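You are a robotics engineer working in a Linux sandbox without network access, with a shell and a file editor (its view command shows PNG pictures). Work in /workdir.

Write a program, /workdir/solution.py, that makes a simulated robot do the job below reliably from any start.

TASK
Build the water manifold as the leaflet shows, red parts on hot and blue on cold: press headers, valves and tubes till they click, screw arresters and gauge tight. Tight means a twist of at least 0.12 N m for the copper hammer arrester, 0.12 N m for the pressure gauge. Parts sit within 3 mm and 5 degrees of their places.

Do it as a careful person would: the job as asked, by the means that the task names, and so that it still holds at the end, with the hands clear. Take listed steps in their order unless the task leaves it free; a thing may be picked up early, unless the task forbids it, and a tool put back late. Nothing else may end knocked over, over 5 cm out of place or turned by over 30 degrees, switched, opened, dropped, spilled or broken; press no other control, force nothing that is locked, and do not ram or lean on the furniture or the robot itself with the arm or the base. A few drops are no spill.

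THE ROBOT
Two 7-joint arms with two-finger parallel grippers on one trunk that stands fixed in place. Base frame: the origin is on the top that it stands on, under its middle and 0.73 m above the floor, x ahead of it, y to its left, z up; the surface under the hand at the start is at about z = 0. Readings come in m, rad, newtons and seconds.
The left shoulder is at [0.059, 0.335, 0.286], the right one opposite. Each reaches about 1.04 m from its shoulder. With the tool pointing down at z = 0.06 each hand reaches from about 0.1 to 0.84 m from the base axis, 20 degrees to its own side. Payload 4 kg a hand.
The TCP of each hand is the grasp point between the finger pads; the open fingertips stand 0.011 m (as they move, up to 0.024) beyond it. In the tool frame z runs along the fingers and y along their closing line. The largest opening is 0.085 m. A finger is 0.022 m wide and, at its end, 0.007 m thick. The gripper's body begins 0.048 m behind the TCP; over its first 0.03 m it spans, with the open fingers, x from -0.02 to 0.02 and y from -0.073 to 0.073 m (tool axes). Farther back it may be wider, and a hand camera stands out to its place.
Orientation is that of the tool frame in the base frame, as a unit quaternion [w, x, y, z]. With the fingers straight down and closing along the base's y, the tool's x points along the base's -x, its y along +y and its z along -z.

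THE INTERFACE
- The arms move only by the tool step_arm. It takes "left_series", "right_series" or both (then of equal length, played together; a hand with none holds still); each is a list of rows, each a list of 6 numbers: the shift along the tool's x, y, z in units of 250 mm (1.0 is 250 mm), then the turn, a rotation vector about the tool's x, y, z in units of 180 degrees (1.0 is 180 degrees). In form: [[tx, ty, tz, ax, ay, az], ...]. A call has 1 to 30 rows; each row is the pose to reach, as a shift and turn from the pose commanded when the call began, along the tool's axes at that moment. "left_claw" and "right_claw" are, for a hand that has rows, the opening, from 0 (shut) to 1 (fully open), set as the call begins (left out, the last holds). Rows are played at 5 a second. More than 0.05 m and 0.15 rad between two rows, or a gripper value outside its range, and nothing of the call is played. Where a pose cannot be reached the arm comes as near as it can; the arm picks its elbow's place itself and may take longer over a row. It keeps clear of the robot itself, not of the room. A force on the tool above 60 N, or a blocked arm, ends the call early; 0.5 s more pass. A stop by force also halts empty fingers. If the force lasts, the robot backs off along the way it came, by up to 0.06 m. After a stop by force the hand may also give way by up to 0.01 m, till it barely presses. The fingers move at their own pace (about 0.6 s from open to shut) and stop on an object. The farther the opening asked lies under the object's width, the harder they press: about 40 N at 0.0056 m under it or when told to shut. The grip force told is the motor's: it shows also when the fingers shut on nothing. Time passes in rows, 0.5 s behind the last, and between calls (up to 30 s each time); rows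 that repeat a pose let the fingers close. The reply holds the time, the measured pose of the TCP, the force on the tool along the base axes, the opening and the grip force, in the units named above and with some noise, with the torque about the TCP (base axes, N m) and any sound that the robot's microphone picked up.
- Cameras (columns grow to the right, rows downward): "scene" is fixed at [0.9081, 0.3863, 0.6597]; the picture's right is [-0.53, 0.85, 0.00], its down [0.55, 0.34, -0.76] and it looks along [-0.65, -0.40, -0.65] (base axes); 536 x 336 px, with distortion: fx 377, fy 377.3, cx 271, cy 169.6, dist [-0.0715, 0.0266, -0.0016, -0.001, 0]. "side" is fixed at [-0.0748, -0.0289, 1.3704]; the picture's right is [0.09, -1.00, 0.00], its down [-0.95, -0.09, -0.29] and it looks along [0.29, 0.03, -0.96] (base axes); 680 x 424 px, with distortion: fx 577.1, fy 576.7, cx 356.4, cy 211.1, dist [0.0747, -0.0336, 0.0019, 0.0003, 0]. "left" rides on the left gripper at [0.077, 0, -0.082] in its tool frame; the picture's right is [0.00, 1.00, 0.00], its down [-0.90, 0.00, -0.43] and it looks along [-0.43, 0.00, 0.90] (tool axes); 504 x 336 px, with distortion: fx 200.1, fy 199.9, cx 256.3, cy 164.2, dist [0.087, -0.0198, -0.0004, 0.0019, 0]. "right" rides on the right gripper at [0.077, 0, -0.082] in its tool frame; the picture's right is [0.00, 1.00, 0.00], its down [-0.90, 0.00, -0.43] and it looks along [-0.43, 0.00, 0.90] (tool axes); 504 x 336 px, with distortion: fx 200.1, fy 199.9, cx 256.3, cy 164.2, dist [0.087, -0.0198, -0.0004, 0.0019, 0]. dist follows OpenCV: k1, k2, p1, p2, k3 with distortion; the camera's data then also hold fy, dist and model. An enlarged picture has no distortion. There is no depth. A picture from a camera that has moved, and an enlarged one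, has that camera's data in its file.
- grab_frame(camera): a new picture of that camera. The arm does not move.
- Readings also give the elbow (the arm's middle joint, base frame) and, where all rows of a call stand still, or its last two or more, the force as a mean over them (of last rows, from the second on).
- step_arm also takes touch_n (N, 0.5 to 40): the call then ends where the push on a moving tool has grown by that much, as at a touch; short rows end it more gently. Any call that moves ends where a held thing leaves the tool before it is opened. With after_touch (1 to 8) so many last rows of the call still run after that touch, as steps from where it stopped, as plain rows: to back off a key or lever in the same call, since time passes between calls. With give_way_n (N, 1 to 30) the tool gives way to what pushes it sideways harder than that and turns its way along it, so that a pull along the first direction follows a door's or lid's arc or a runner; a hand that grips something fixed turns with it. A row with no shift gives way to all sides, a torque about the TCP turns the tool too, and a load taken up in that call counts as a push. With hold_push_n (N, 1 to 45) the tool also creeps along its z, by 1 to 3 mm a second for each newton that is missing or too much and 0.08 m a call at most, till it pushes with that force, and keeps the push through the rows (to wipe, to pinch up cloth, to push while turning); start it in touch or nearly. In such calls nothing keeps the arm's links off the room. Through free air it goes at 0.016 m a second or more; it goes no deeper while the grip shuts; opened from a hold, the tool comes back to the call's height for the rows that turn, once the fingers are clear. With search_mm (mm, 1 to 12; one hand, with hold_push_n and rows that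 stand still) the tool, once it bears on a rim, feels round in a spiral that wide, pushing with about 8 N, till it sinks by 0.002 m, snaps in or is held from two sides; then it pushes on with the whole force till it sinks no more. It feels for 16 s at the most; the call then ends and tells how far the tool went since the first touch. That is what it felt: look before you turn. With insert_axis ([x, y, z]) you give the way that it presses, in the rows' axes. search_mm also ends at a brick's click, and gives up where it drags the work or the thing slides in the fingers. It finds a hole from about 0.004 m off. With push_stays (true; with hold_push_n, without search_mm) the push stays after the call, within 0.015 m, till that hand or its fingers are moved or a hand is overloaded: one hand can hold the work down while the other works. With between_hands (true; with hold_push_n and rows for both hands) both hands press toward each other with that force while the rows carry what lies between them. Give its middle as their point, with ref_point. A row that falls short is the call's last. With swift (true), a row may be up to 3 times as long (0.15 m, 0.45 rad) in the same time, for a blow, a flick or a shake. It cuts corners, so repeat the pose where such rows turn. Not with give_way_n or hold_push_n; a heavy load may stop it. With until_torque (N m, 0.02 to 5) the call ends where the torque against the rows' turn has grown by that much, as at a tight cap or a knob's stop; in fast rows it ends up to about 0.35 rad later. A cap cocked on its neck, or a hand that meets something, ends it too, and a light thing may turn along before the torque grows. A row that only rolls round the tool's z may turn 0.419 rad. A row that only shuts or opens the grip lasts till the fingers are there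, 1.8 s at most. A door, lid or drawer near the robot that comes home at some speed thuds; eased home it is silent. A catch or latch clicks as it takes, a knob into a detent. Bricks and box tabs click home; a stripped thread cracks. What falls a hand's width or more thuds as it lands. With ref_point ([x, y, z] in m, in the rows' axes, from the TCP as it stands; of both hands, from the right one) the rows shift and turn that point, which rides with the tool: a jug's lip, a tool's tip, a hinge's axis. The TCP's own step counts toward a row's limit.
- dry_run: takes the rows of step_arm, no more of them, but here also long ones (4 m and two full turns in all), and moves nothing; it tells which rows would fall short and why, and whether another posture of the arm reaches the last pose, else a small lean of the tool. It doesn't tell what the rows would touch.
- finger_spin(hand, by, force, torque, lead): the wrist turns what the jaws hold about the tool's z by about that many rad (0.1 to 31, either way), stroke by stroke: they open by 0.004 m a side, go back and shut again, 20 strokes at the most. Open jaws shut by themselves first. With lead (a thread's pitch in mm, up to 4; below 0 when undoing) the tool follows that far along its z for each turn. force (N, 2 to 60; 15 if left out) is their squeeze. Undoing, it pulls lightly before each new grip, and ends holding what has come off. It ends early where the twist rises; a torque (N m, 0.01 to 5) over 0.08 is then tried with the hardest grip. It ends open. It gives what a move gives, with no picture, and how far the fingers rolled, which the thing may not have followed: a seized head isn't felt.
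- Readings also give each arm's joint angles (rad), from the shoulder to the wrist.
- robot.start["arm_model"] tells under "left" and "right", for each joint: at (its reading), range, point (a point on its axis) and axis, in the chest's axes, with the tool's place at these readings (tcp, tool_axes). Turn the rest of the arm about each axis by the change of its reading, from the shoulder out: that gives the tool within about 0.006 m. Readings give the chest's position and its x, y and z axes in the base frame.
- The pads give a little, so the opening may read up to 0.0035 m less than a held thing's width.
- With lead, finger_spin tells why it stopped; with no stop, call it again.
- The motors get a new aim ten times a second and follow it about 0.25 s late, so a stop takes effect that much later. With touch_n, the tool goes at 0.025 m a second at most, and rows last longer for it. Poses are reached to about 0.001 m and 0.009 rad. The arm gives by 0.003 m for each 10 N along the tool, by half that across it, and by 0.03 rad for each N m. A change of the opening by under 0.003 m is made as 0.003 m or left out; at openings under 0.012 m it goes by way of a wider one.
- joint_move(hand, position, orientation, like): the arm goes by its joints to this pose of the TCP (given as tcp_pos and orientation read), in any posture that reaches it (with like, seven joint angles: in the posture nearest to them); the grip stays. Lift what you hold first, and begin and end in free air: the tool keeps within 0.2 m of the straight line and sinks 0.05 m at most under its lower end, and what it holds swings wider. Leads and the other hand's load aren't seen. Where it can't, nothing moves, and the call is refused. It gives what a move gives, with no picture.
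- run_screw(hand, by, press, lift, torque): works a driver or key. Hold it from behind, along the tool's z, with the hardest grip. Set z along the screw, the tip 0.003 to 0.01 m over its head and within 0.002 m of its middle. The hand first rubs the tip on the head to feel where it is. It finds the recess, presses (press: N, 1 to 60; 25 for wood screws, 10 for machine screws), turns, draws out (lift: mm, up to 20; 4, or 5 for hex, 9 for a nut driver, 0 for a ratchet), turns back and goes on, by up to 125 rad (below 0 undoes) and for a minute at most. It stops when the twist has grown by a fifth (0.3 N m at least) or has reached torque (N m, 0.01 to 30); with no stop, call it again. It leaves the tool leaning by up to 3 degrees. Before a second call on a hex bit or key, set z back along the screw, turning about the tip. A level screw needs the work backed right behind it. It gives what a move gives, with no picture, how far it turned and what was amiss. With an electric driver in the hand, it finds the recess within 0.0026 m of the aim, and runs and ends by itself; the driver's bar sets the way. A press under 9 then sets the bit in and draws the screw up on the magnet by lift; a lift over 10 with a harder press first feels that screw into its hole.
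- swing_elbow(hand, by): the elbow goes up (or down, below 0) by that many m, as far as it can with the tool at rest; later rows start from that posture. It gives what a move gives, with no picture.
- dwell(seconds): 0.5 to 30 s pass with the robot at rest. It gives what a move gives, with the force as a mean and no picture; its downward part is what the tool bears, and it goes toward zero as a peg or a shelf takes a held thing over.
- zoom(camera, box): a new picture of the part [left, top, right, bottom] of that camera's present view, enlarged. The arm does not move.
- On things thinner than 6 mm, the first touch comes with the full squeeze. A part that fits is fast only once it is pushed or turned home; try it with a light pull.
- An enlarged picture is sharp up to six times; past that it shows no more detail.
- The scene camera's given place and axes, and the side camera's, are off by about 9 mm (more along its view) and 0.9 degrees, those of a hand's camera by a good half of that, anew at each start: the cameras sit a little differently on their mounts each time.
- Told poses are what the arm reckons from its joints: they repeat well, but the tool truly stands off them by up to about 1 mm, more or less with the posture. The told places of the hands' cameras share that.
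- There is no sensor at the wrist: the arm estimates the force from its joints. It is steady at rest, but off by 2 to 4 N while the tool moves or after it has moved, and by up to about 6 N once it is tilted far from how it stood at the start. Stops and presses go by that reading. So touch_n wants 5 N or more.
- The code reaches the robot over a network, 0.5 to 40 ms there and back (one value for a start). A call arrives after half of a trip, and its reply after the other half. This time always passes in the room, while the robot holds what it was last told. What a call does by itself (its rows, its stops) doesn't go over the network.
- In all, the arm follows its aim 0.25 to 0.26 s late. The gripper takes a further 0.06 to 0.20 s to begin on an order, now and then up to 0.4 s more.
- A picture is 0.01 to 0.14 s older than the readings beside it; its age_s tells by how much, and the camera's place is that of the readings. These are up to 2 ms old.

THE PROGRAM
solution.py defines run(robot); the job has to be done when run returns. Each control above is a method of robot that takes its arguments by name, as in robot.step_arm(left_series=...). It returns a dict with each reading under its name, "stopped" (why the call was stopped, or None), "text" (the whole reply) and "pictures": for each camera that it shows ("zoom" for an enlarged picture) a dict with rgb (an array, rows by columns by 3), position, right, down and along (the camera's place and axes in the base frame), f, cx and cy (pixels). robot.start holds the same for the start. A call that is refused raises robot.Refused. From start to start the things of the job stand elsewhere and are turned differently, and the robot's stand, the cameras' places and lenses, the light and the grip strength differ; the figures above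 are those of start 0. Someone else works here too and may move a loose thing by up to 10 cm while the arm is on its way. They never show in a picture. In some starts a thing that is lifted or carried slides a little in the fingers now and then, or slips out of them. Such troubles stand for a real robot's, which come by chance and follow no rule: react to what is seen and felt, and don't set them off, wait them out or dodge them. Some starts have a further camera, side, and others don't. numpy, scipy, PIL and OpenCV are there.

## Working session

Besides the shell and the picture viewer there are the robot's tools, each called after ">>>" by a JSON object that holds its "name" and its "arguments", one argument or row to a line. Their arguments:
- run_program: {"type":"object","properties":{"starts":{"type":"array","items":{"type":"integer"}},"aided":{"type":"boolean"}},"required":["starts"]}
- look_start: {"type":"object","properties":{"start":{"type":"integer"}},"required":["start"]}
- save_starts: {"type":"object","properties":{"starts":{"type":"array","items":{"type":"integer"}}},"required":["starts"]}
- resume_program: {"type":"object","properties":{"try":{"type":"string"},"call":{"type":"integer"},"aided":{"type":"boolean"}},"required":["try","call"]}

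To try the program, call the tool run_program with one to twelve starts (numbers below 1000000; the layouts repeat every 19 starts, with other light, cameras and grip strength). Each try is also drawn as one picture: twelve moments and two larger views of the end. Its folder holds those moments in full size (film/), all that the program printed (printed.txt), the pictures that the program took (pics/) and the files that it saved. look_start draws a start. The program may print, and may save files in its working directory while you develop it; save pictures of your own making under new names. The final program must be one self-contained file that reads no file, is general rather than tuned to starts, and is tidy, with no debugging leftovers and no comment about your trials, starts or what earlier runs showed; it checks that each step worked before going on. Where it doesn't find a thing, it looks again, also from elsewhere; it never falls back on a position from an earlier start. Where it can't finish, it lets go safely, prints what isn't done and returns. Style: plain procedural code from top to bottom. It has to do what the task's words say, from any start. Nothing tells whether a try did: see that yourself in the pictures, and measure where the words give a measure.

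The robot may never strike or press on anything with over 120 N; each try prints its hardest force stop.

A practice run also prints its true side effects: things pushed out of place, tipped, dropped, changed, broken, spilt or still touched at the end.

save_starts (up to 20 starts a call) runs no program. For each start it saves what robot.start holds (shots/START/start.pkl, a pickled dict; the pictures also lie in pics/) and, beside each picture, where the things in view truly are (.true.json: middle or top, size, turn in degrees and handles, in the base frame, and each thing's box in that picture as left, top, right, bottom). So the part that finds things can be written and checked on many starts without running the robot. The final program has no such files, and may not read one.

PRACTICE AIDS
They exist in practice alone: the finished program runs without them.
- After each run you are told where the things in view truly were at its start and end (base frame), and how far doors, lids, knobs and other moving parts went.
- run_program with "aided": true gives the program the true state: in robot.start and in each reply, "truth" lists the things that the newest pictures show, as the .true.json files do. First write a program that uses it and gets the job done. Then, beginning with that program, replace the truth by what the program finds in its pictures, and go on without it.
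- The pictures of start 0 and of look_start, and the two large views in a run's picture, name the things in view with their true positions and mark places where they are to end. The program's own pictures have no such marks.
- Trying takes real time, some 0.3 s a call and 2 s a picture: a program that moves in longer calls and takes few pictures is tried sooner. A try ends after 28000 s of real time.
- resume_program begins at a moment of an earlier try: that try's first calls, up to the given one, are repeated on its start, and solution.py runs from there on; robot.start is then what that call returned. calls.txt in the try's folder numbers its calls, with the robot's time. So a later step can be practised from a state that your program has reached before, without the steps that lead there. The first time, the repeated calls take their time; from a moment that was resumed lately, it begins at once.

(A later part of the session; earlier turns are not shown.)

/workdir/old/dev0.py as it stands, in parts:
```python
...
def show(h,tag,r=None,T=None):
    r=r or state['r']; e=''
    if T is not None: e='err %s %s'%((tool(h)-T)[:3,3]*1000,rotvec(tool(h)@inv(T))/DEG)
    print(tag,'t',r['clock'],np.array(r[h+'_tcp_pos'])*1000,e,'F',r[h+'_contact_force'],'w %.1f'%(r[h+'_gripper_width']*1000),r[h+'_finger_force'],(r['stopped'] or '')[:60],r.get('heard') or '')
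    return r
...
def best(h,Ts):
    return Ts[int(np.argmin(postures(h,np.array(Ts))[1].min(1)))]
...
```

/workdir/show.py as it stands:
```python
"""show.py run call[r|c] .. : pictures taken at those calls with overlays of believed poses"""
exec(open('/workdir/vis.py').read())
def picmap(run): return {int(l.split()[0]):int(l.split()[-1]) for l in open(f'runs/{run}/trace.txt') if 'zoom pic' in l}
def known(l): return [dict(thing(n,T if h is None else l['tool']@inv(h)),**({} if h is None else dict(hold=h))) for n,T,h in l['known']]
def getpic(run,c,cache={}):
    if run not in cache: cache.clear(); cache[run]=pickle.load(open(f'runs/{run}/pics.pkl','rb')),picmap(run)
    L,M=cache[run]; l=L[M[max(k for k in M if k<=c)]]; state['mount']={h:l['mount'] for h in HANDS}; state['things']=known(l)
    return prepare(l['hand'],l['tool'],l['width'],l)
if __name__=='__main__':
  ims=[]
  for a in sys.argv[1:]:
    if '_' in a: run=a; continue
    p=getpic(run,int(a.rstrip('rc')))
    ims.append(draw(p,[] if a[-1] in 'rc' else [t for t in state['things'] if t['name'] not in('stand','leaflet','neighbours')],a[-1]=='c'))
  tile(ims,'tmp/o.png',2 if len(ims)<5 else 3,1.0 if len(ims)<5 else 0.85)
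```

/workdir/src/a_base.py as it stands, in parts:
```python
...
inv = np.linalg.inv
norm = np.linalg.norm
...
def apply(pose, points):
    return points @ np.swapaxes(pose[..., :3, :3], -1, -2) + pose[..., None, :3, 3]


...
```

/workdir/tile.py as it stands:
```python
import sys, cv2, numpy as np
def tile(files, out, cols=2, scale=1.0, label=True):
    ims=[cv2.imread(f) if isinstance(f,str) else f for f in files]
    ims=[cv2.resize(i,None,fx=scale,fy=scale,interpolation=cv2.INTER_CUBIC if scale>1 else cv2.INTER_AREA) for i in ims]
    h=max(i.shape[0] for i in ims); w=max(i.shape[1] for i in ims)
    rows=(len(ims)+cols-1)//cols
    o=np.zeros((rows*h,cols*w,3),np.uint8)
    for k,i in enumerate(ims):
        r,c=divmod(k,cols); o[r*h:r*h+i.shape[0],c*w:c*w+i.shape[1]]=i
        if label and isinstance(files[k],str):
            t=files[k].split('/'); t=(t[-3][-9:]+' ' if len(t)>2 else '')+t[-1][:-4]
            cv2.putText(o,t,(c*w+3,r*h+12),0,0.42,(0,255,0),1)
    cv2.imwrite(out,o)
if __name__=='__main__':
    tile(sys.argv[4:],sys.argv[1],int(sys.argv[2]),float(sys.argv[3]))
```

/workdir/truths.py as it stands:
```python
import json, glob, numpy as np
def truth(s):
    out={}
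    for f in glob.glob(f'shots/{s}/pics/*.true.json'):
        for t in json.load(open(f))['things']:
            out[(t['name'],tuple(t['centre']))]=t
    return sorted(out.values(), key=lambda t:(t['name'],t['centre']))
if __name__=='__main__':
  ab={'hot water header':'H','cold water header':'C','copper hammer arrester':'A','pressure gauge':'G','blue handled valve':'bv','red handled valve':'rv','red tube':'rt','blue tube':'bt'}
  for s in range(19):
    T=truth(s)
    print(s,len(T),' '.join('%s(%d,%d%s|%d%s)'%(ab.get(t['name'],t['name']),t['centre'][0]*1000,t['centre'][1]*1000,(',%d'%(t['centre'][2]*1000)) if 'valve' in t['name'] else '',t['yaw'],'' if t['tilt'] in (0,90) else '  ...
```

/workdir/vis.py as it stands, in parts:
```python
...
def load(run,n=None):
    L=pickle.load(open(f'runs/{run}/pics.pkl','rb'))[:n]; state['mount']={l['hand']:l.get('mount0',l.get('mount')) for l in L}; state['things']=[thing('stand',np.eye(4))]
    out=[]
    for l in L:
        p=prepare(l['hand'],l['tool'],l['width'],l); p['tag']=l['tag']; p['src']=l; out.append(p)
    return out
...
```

```bash
cd /workdir && grep -v -E "seat|touch|pressed|spin" runs/017_start12/log.txt | cut -c1-170 | tail -42; echo;  grep -v -E "seat|touch|pressed|spin" runs/017_start4/log.txt | cut -c1-170 | tail -22
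```

```text
 112  243.3 move red header table left 11.468 (490.6 189.4 29.7 | -163.0 -10.0 -180.0) -> (409.3 178.2 15.3 | -8.3 90.0 -5.3)
 120  266.1 measure red header 0.897 0.694 (0.0 -1.4 0.3 | -0.0 -0.0 0.0) E[0.0 -0.5 0.3 y-73 t90 z[0, 30]]
 123  270.5 grip red header 21.200 E[0.0 -0.5 0.3 y-73 t90 z[0, 30]]
 124  271.5 TROUBLE the grip on a red header failed
 125  272.8 move red header table left 10.772 (475.2 240.7 29.7 | -163.0 -10.0 180.0) -> (409.3 178.2 15.3 | -8.4 90.0 -5.3)
 128  276.0 measure red header 0.915 0.671 (0.0 -0.0 -0.3 | -0.0 -0.0 0.1) E[-0.3 -0.6 0.3 y-73 t90 z[0, 30]]
 131  280.2 grip red header 21.200 E[-0.3 -0.6 0.3 y-73 t90 z[0, 30]]
 132  281.1 TROUBLE the grip on a red header failed
 133  282.5 move red header table left 10.779 (477.3 241.3 29.1 | -163.1 -20.0 -180.0) -> (409.3 178.2 15.3 | -8.5 90.0 -5.4)
 136  285.9 measure red header 0.919 0.674 (0.0 0.0 -0.7 | 0.0 -0.0 0.1) E[0.1 -0.8 0.3 y-73 t90 z[0, 30]]
 139  289.9 TROUBLE the fingers met something beside a red header
 140  291.1 move red header push left 10.129 (503.8 220.5 28.6 | 106.8 0.0 180.0) -> (421.4 195.6 15.3 | 11.7 90.0 -5.1)
 144  319.2 measure red header 0.888 0.761 (0.0 -0.1 0.1 | 0.0 -0.0 -0.3) E[0.2 -0.8 0.3 y-73 t90 z[0, 30]]
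 150  326.1 measure red header 0.178 0.122 (-0.0 3.3 -1.2 | 0.0 0.0 -3.6) E[-19.8 -1.7 0.3 y-73 t90 z[0, 30]]
 156  334.1 found red header 0.640 (438.4 201.2 15.3 | -80.4 90.0 -97.3)
 156  334.1 move red header push left 9.955 (503.4 221.0 28.6 | 106.9 0.0 180.0) -> (421.1 195.9 15.3 | -80.4 90.0 -97.3)
 159  354.1 measure red header 0.914 0.750 (0.0 -0.3 0.4 | -0.0 -0.0 -0.3) E[0.2 -0.5 0.3 y-73 t90 z[0, 30]]
 165  361.0 measure red header 0.236 0.111 (-0.0 5.7 -4.2 | 0.0 0.0 -0.9) E[-23.3 -1.0 0.3 y-73 t90 z[0, 30]]
 171  369.0 found red header 0.659 (438.1 201.2 15.3 | -108.8 90.0 -125.7)
 171  369.0 move red header push left 9.860 (503.2 221.0 28.6 | 106.9 0.0 180.0) -> (420.9 195.9 15.3 | -108.8 90.0 -125.7)
 174  388.2 measure red header 0.909 0.761 (0.0 -0.4 0.3 | 0.0 0.0 -0.2) E[-0.1 -0.6 0.3 y-73 t90 z[0, 30]]
 180  395.1 measure red header 0.233 0.106 (0.0 5.9 -4.0 | 0.0 0.0 -0.9) E[-23.4 -0.8 0.3 y-73 t90 z[0, 30]]
 186  403.2 found red header 0.642 (438.0 201.3 15.3 | -83.5 90.0 -100.4)
 186  403.2 move red header push left 9.830 (503.1 221.1 28.6 | 106.9 0.0 180.0) -> (420.8 196.0 15.3 | -83.5 90.0 -100.4)
 189  422.9 measure red header 0.876 0.752 (0.0 -0.6 0.5 | -0.0 -0.0 -0.2) E[0.0 -0.6 0.3 y-73 t90 z[0, 30]]
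 195  429.8 measure red header 0.192 0.138 (0.0 3.5 -0.2 | 0.0 -0.0 -3.6) E[-19.5 -0.8 0.3 y-73 t90 z[0, 30]]
 201  437.8 found red header 0.635 (438.2 201.0 15.3 | -101.6 90.0 -118.4)
 201  437.8 move red header push left 9.905 (503.3 220.7 28.6 | 106.8 0.0 -180.0) -> (421.0 195.8 15.3 | -101.6 90.0 -118.4)
 204  457.8 measure red header 0.886 0.753 (0.0 -0.4 0.4 | -0.0 0.0 -0.3) E[0.1 -0.7 0.3 y-73 t90 z[0, 30]]
 210  464.8 measure red header 0.197 0.133 (0.0 4.5 -0.4 | 0.0 0.0 -3.5) E[-19.8 -0.2 0.3 y-73 t90 z[0, 30]]
 216  472.8 found red header 0.644 (438.6 201.4 15.3 | -168.8 90.0 174.4)
 216  472.8 move red header push left 10.061 (503.6 221.1 28.6 | -73.1 0.0 180.0) -> (421.3 196.1 15.3 | -168.8 90.0 174.4)
 219  488.4 measure red header 0.876 0.863 (0.0 -0.2 0.4 | 0.0 -0.0 0.2) E[0.4 -0.4 0.3 y-73 t90 z[0, 30]]
 225  495.3 measure red header 0.119 0.142 (0.0 -3.3 -5.2 | -0.0 0.0 -2.5) E[-21.6 -9.1 0.3 y-73 t90 z[0, 30]]
 231  502.7 found red header 0.546 (438.8 201.0 15.3 | -8.5 90.0 -25.3)
 231  502.7 move red header push left 10.213 (503.9 220.7 28.6 | 106.9 0.0 180.0) -> (421.6 195.7 15.3 | -8.5 90.0 -25.3)
 234  529.8 measure red header 0.878 0.752 (0.0 0.3 -0.1 | -0.0 -0.0 -0.3) E[-0.0 -0.3 0.3 y-73 t90 z[0, 30]]
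 240  536.7 measure red header 0.177 0.154 (-0.0 -0.4 -0.6 | 0.0 0.0 -4.1) E[-18.1 -4.7 0.3 y-73 t90 z[0, 30]]
 246  544.7 found red header 0.649 (438.3 201.1 15.3 | -88.5 90.0 -105.4)
 246  544.7 move red header push left 9.943 (503.4 220.9 28.6 | 106.9 0.0 180.0) -> (421.1 195.9 15.3 | -88.5 90.0 -105.4)
 249  563.2 measure red header 0.890 0.753 (0.0 -0.2 0.3 | -0.0 0.0 -0.1) E[0.0 -0.5 0.3 y-73 t90 z[0, 30]]
 255  570.1 measure red header 0.185 0.137 (0.0 3.7 -0.1 | 0.0 0.0 -3.7) E[-19.2 -0.6 0.3 y-73 t90 z[0, 30]]

 155  286.8 measure red header 0.864 0.802 (-0.0 -0.1 0.8 | -0.0 -0.0 -0.1) E[1.8 0.2 0.3 y90 t90 z[0, 30]]
 158  291.2 grip red header 21.100 E[1.8 0.2 0.3 y90 t90 z[0, 30]]
 159  292.2 TROUBLE the grip on a red header failed
 160  293.5 move red header table right 7.781 (457.6 143.5 29.1 | 179.3 -20.0 -180.0) -> (411.3 -31.9 15.3 | 164.3 -90.0 35.0)
 168  316.2 measure red header 0.925 0.786 (-0.0 -0.3 -2.0 | -0.0 0.0 -0.1) E[-0.2 0.6 0.3 y90 t90 z[0, 30]]
 172  321.7 grip red header 21.600 E[0.8 0.6 0.3 y90 t90 z[0, 30]]
 173  322.6 TROUBLE the grip on a red header failed
 174  324.0 move red header table right 9.058 (457.9 88.8 29.1 | 179.3 -30.0 180.0) -> (465.0 -233.6 0.0 | 80.0 0.0 0.0)
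 177  327.3 measure red header 0.921 0.826 (-0.0 0.2 -0.5 | -0.0 -0.0 0.4) E[0.3 0.5 0.3 y90 t90 z[0, 30]]
 180  331.7 grip red header 21.100 E[0.3 0.5 0.3 y90 t90 z[0, 30]]
 181  332.6 TROUBLE the grip on a red header failed
 182  334.0 move red header table left 8.627 (457.9 143.9 29.1 | 179.7 -30.0 180.0) -> (416.2 200.2 15.3 | 178.2 -90.0 41.5)
 189  356.1 measure red header 0.858 0.800 (-0.0 -0.4 0.4 | 0.0 -0.0 -0.2) E[0.7 0.8 0.3 y90 t90 z[0, 30]]
 192  360.3 grip red header 21.100 E[0.7 -0.2 0.3 y90 t90 z[0, 30]]
 193  361.3 TROUBLE the grip on a red header failed
 194  362.6 move red header table left 9.467 (457.9 89.0 29.1 | 179.4 -30.0 180.0) -> (465.0 -233.6 0.0 | 80.0 0.0 0.0)
 197  365.8 measure red header 0.852 0.784 (-0.0 -0.0 0.2 | -0.0 -0.0 0.2) E[0.9 -0.1 0.3 y90 t90 z[0, 30]]
 200  370.0 grip red header 21.100 E[0.9 0.9 0.3 y90 t90 z[0, 30]]
 201  370.9 TROUBLE the grip on a red header failed
 202  372.3 move red header table left 10.648 (453.1 144.3 29.7 | -0.3 10.0 180.0) -> (416.2 200.2 15.3 | 178.2 -90.0 41.4)
 206  384.6 measure red header 0.786 0.728 (0.0 -0.1 -2.4 | -0.0 0.0 -0.2) E[-1.5 1.0 0.3 y90 t90 z[0, 30]]
 209  388.5 TROUBLE the fingers met something beside a red header
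```

```bash
cd /workdir && sed -n '398,402p;412,418p;465,473p' runs/017_start9/trace.txt | cut -c1-260; echo; sed -n '364,368p' runs/017_start6/trace.txt | cut -c1-260; echo; grep -v -E "seat|touch|pressed|spin" runs/017_start12/log.txt | cut -c1-170 | sed -n '14,34p'; sed -n '140,150p' runs/017_start12/trace.txt | cut -c1-260; cat runs/017_start12/printed.txt | head
```

```text
 398 1063.0 step_a r  (444.1 201.3 67.4 | 120.0 -50.0 -180.0) F[0.3, -0.4, -1.9] w52.4  
 399 1065.2 step_a r {'touch_n': 8} (444.5 200.9 25.4 | 120.0 -50.0 -179.8) F[-1.4, -0.4, -1.0] w52.4  
 400 1066.3 step_a r {'right_claw': 0.0} (444.2 201.0 25.6 | 120.0 -50.1 -179.9) F[-1.3, -0.4, -0.5] w37.9  
 401 1067.6 step_a r  (444.8 200.8 60.7 | 119.7 -50.0 -179.9) F[0.2, 0.8, -1.5] w0.0 stopped in row 3 (right hand): the held thing left the tool; the commanded pose is now the measured one 
 402 1071.5 joint_ r  (440.6 196.0 209.6 | 100.0 0.3 -180.0) F[-1.6, 1.0, -1.5] w0.0  
 412 1092.9 step_a r {'touch_n': 8} (447.0 209.2 26.5 | 122.2 -39.9 -179.9) F[-0.2, 0.8, -2.2] w52.4  
 413 1094.1 step_a r {'right_claw': 0.0} (447.1 209.2 26.8 | 122.3 -39.9 -179.9) F[0.2, 0.6, -1.8] w37.9  
 414 1095.2 step_a r  (447.4 208.6 61.6 | 122.3 -39.8 -179.8) F[-0.7, -0.3, -3.4] w37.9  
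 415 1114.6 step_a r  (488.6 144.5 154.5 | 122.3 -39.8 -179.8) F[-0.1, -0.2, -2.5] w37.9  
 416 1117.8 joint_ r  (421.0 120.7 85.9 | 146.3 4.5 -171.8) F[-1.3, 0.5, -2.4] w37.9  
 417 1120.1 joint_ r  (432.2 177.3 144.1 | 162.5 35.5 -175.1) F[-4.1, 1.4, 2.9] w0.0 stopped (right hand): the held thing left the tool; the commanded pose is now the measured one 
 418 1122.7 joint_ r  (460.0 159.3 210.0 | 139.9 0.0 -180.0) F[0.1, 1.9, -1.7] w0.0  
 465 1205.8 step_a r  (242.4 55.0 156.3 | -0.0 -0.2 -179.9) F[-0.9, -0.7, -2.1] w0.0  
 466 1209.3 step_a r {'right_claw': 0.464} (242.4 55.0 156.1 | -0.0 -0.2 -179.9) F[-1.0, -0.7, -2.3] w40.0  
 467 1210.1 joint_ r  (242.3 54.8 155.0 | -0.0 -0.2 -179.9) F[-1.1, -0.8, -2.3] w40.0  
 468 zoom pic 80
 469 1211.0 step_a r  (242.2 54.8 154.9 | -1.7 -0.2 -179.9) F[-1.5, -0.5, -2.8] w40.0  
 470 1213.3 step_a r {'touch_n': 8} (242.6 54.7 110.7 | -1.7 -0.2 -180.0) F[-0.7, 0.4, -1.1] w40.0  
 471 1214.2 step_a r {'right_claw': 0.0} (242.6 54.7 110.5 | -1.7 -0.2 -179.9) F[-0.6, 0.3, -1.2] w25.2  
 472 1215.6 step_a r  (242.0 54.2 145.7 | -1.7 -0.2 -179.9) F[-0.8, 0.7, -1.5] w0.0 stopped in row 3 (right hand): the held thing left the tool; the commanded pose is now the measured one 
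 473 1217.0 joint_ r  (215.1 54.4 209.6 | -0.2 -0.0 179.9) F[-2.1, 0.3, -2.5] w0.0  

 364 1051.0 step_a l {'touch_n': 8} (160.3 -129.5 44.6 | -31.7 0.2 -179.8) F[-0.7, -1.0, 0.5] w52.1  
 365 1052.2 step_a l {'left_claw': 0.0} (160.3 -129.7 45.0 | -31.7 0.1 -179.9) F[-0.7, -0.8, 0.1] w38.1  
 366 1053.3 step_a l  (160.1 -129.0 80.7 | -31.7 0.1 -179.9) F[-1.1, -0.8, -2.0] w38.1  
 367 1056.8 step_a l  (160.1 -129.5 247.6 | -31.7 0.1 -179.9) F[-1.5, -0.3, -1.1] w0.0 stopped in row 10 (left hand): the held thing left the tool; the commanded pose is now the measured one heard: thud
 368 1057.9 step_a l  (160.5 -129.4 278.4 | -31.7 0.1 -179.9) F[-1.8, 0.8, -1.5] w0.0  

  40   67.9 found gauge 0.547 (487.0 -150.1 0.0 | 0.8 0.0 -0.0)
  40   67.9 survey [0.9  0.75 0.78 0.91 0.97 0.88 0.9  0.9  0.91 0.89 0.95 0.91 0.9  0.55] (284.9 226.8 -0.0 | -0.0 -0.0 -0.0) ['(77.0 -0.5 -75.6 | 89.7 0.0 -26.1)', '(83
  40   67.9 move blue header place left 0.421 (482.9 227.5 37.8 | 88.0 0.0 180.0) -> (327.9 226.8 18.0 | -0.0 -0.0 -0.0)
  45  114.4 measure blue header 0.842 0.723 (-1.0 -1.1 0.0 | 0.2 0.0 -0.0) E[-0.6 -1.6 -0.5 y-92 t0 z[0, 51]]
  48  119.7 grip blue header 30.000 E[-0.6 -1.6 -0.5 y-92 t0 z[0, 51]]
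  52  125.3 hold [0.89 0.79 0.65] (-0.0 0.0 0.0 | 0.0 -0.0 -0.0) E[-0.3 -0.8 -0.1 y-90 t0 z[56, 108]]
  58  133.5 fastened blue header True E[-0.2 -0.2 -0.5 y-90 t0 z[18, 69]]
  58  133.5 move red header place right 0.944 (423.0 170.3 37.8 | -91.8 -0.0 180.0) -> (241.8 226.8 18.0 | -0.0 -0.0 -0.0)
  64  152.5 measure red header 0.889 0.677 (-0.9 0.3 0.0 | -0.0 0.0 -0.0) E[-0.9 -0.3 -0.5 y-92 t0 z[0, 51]]
  67  157.7 grip red header 30.000 E[-0.9 -0.3 -0.5 y-92 t0 z[0, 51]]
  69  160.7 TROUBLE the right arm was stopped on its way: stopped (right hand): the held thing left the tool; the commanded pose is now the measured one
  75  167.8 found red header 0.561 (439.0 202.2 15.3 | -9.1 90.0 -26.1)
  75  167.8 move red header table left 7.468 (490.6 189.2 29.7 | -163.1 -10.0 180.0) -> (409.3 178.2 15.3 | -29.1 90.0 -26.1)
  80  188.3 measure red header 0.924 0.701 (0.0 -1.2 0.4 | 0.0 -0.0 -0.2) E[0.1 -1.3 0.3 y-73 t90 z[0, 30]]
  83  192.7 grip red header 21.600 E[0.1 -1.3 0.3 y-73 t90 z[0, 30]]
  84  193.8 TROUBLE the grip on a red header failed
  85  195.2 move red header table left 6.772 (475.2 240.9 29.7 | -162.9 -10.0 -180.0) -> (409.3 178.1 15.3 | -18.5 90.0 -15.7)
  88  198.3 measure red header 0.918 0.670 (0.0 0.2 -0.4 | -0.0 -0.0 0.1) E[-0.4 -1.3 0.3 y-73 t90 z[0, 30]]
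  91  202.7 grip red header 21.200 E[0.6 -1.3 0.3 y-73 t90 z[0, 30]]
  92  203.7 TROUBLE the grip on a red header failed
  93  205.0 move red header table left 6.778 (477.1 241.6 29.1 | -163.0 -20.0 -180.0) -> (409.3 178.1 15.3 | -17.0 90.0 -14.1)
 140  291.1 step_a l  (476.7 241.1 76.6 | -163.2 -19.8 -179.9) F[-2.3, 0.1, 1.5] w30.4  
 141  302.7 step_a l {'left_claw': 0.0} (476.3 241.0 76.2 | -163.3 -19.9 180.0) F[-2.2, 0.1, 1.3] w0.0  
 142  317.3 joint_ l  (503.7 220.2 195.0 | 106.6 -0.0 -179.7) F[-2.1, -0.2, 0.3] w0.0  
 143  319.2 step_a l  (504.2 220.3 75.4 | 106.6 -0.0 -179.7) F[-1.0, -0.7, -1.3] w0.0  
 144 zoom pic 38
 145  320.1 step_a l  (503.9 220.4 75.3 | 107.1 -0.0 -179.7) F[-0.6, -0.9, -1.7] w0.0  
 146  322.5 step_a l {'touch_n': 8} (503.3 220.6 28.0 | 107.1 -0.0 -179.7) F[-2.2, 0.8, -0.1] w0.0  
 147  324.0 step_a l {'touch_n': 15} (482.7 213.9 28.1 | 107.1 -0.0 -179.7) F[-3.3, 0.4, 0.5] w0.0  
 148  324.8 step_a l  (486.6 215.9 28.4 | 107.1 -0.0 -179.7) F[-3.3, 0.6, -0.8] w0.0  
 149  326.1 step_a l  (486.7 215.9 75.9 | 107.1 0.1 -179.9) F[-0.9, -0.6, -0.4] w0.0  
 150 zoom pic 39
Trying again: the right arm was stopped on its way: stopped (right hand): the held thing left the tool; the commanded pose is now the measured one
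Trying again: the grip on a red header failed
Trying again: the grip on a red header failed
Trying again: the fingers met something beside a red header
Trying again: the grip on a red header failed
Trying again: the grip on a red header failed
Trying again: the grip on a red header failed
Trying again: the fingers met something beside a red header
Not done: a red header could not be mounted
```

View /workdir/runs/017_start12/film.png

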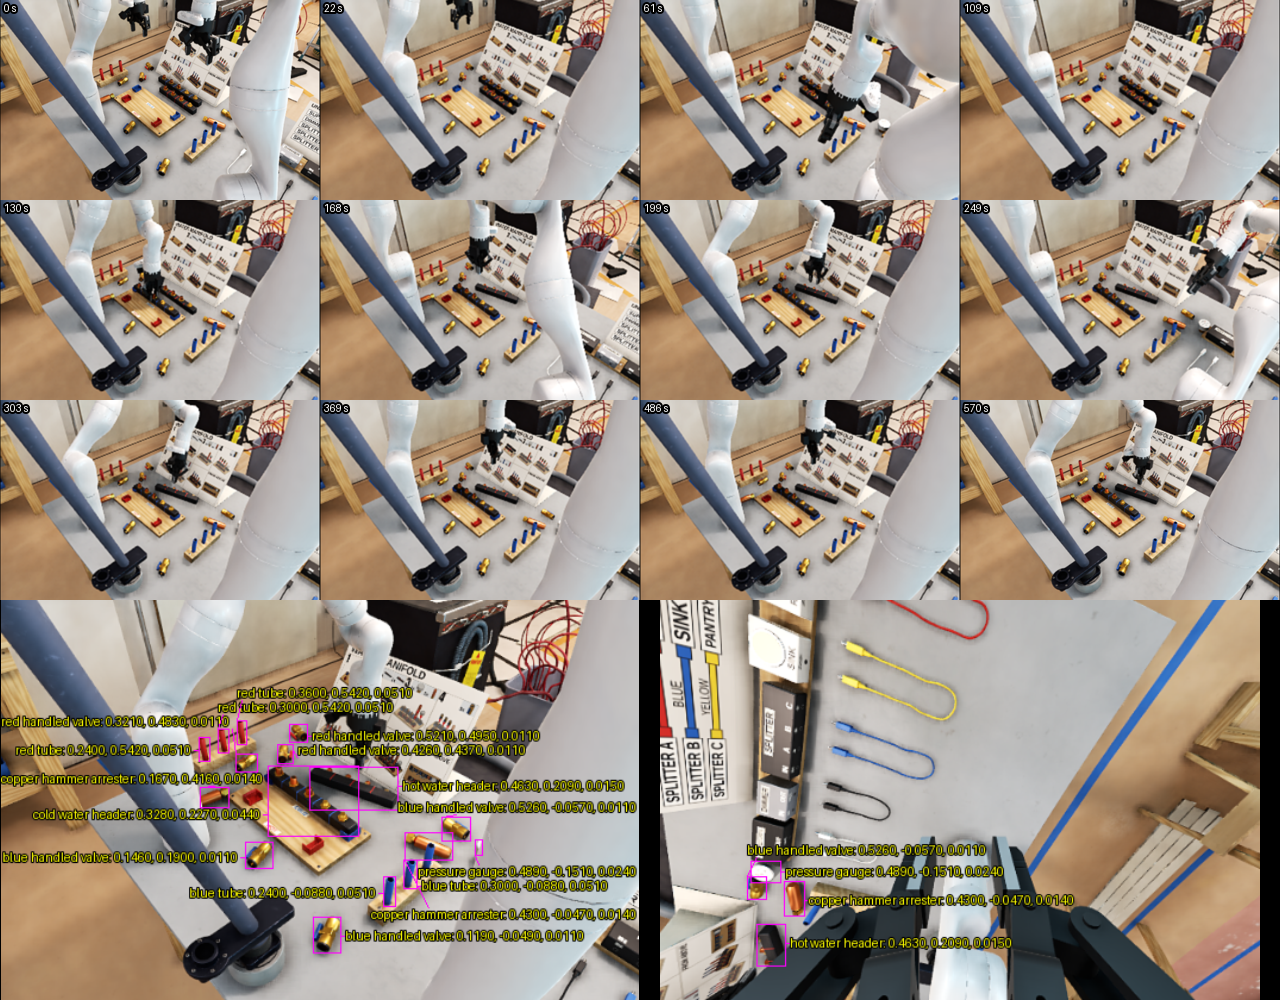

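```bash
cd /workdir && python show.py 017_start6 570r 573r 017_start9 475r 478r && cat vis.py | head -40; ls runs/017_start6/film
```

```text
import pickle,sys,glob,os
os.chdir('/workdir')
for f in sorted(glob.glob('src/[a-h]_*.py'))+['src/dev.py']: exec(compile(open(f).read(),f,'exec'))
from tile import tile
from truths import truth
def load(run,n=None):
    L=pickle.load(open(f'runs/{run}/pics.pkl','rb'))[:n]; state['mount']={l['hand']:l.get('mount0',l.get('mount')) for l in L}; state['things']=[thing('stand',np.eye(4))]
    out=[]
    for l in L:
        p=prepare(l['hand'],l['tool'],l['width'],l); p['tag']=l['tag']; p['src']=l; out.append(p)
    return out
def draw(p,things=(),cls=False):
    im=np.ascontiguousarray(p['raw'][:,:,::-1])
    if cls:
        pal=dict(red=(0,0,255),copper=(0,110,255),brass=(0,255,255),wood=(0,120,0),blue=(255,0,0),dark=(120,0,120),white=(255,255,255))
        st=np.stack([p['colours'][k]*(0.6 if k in('table','wood') else 1) for k in pal],-1)
        im=(np.array(list(pal.values()))[st.argmax(-1)]*np.stack([p['colours'][k] for k in pal],-1).max(-1)[...,None]).astype(np.uint8)
    for t in things:
        for s in t['shape']['solids']:
            h=cv2.convexHull((project(p,apply(t['pose'],s['points'])).clip(-2000,2000)*16).astype(np.int32))
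            cv2.polylines(im,[h],True,(0,255,0),1,cv2.LINE_AA,4)
    return im
00_0s.png
01_30s.png
02_102s.png
03_140s.png
04_216s.png
05_273s.png
06_526s.png
07_689s.png
08_855s.png
09_1066s.png
10_1472s.png
11_1667s.png
```

View /workdir/tmp/o.png

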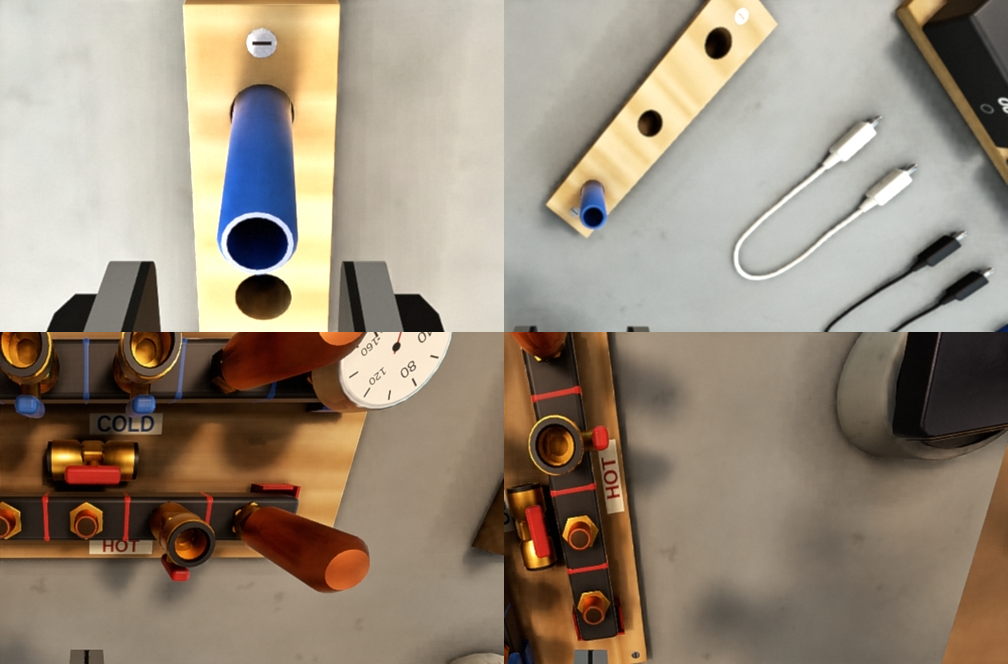

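```bash
cd /workdir
cat > tmp/g.py <<'E'
exec(open('/workdir/show.py').read().split("if __name__")[0])
ims=[]
for run in ('017_start6','017_start9','017_start2'):
    M=picmap(run); best=[]
    for c in M:
        if c<85 or c>560: continue
        L=pickle.load(open(f'runs/{run}/pics.pkl','rb')) if not best and 'L_'+run not in globals() else globals()['L_'+run]; globals()['L_'+run]=L
        l=L[M[c]]; g=[T for n,T,h in l['known'] if n=='gauge' and h is None]
        if not g: continue
        cam=l['tool']@l['mount']; q=apply(inv(cam),g[0][:3,3][None]+[0,0,.025])[0]
        if q[2]<0.03: continue
        u=q[:2]/q[2]*l['f']+[l['cx'],l['cy']]; d=cam[:3,3]-g[0][:3,3]-[0,0,.025]; r=0.035/q[2]*l['f']
        if r*.6<u[0]<504-r*.6 and r*.6<u[1]<336-r*.6: best.append((d[2]/norm(d),c,u,r,l))
    del globals()['L_'+run]
    for e,c,u,r,l in sorted(best,key=lambda b:b[0])[:4]:
        im=cv2.getRectSubPix(np.ascontiguousarray(l['rgb'][:,:,::-1]),(int(2*r),int(2*r)),tuple(u)); ims.append(cv2.resize(im,(250,250),interpolation=cv2.INTER_CUBIC)); print(run,c,round(e,2),int(r))
tile(ims,'tmp/o.png',4,1.0)
E
python tmp/g.py
```

```text
017_start6 110 0.49 29
017_start6 103 0.52 33
017_start6 408 0.61 66
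017_start6 370 0.76 64
017_start9 298 -0.05 41
017_start9 363 0.63 68
017_start9 504 0.72 39
017_start9 510 0.78 47
017_start2 280 0.59 60
017_start2 194 0.69 39
017_start2 207 0.75 45
017_start2 213 0.8 39
```

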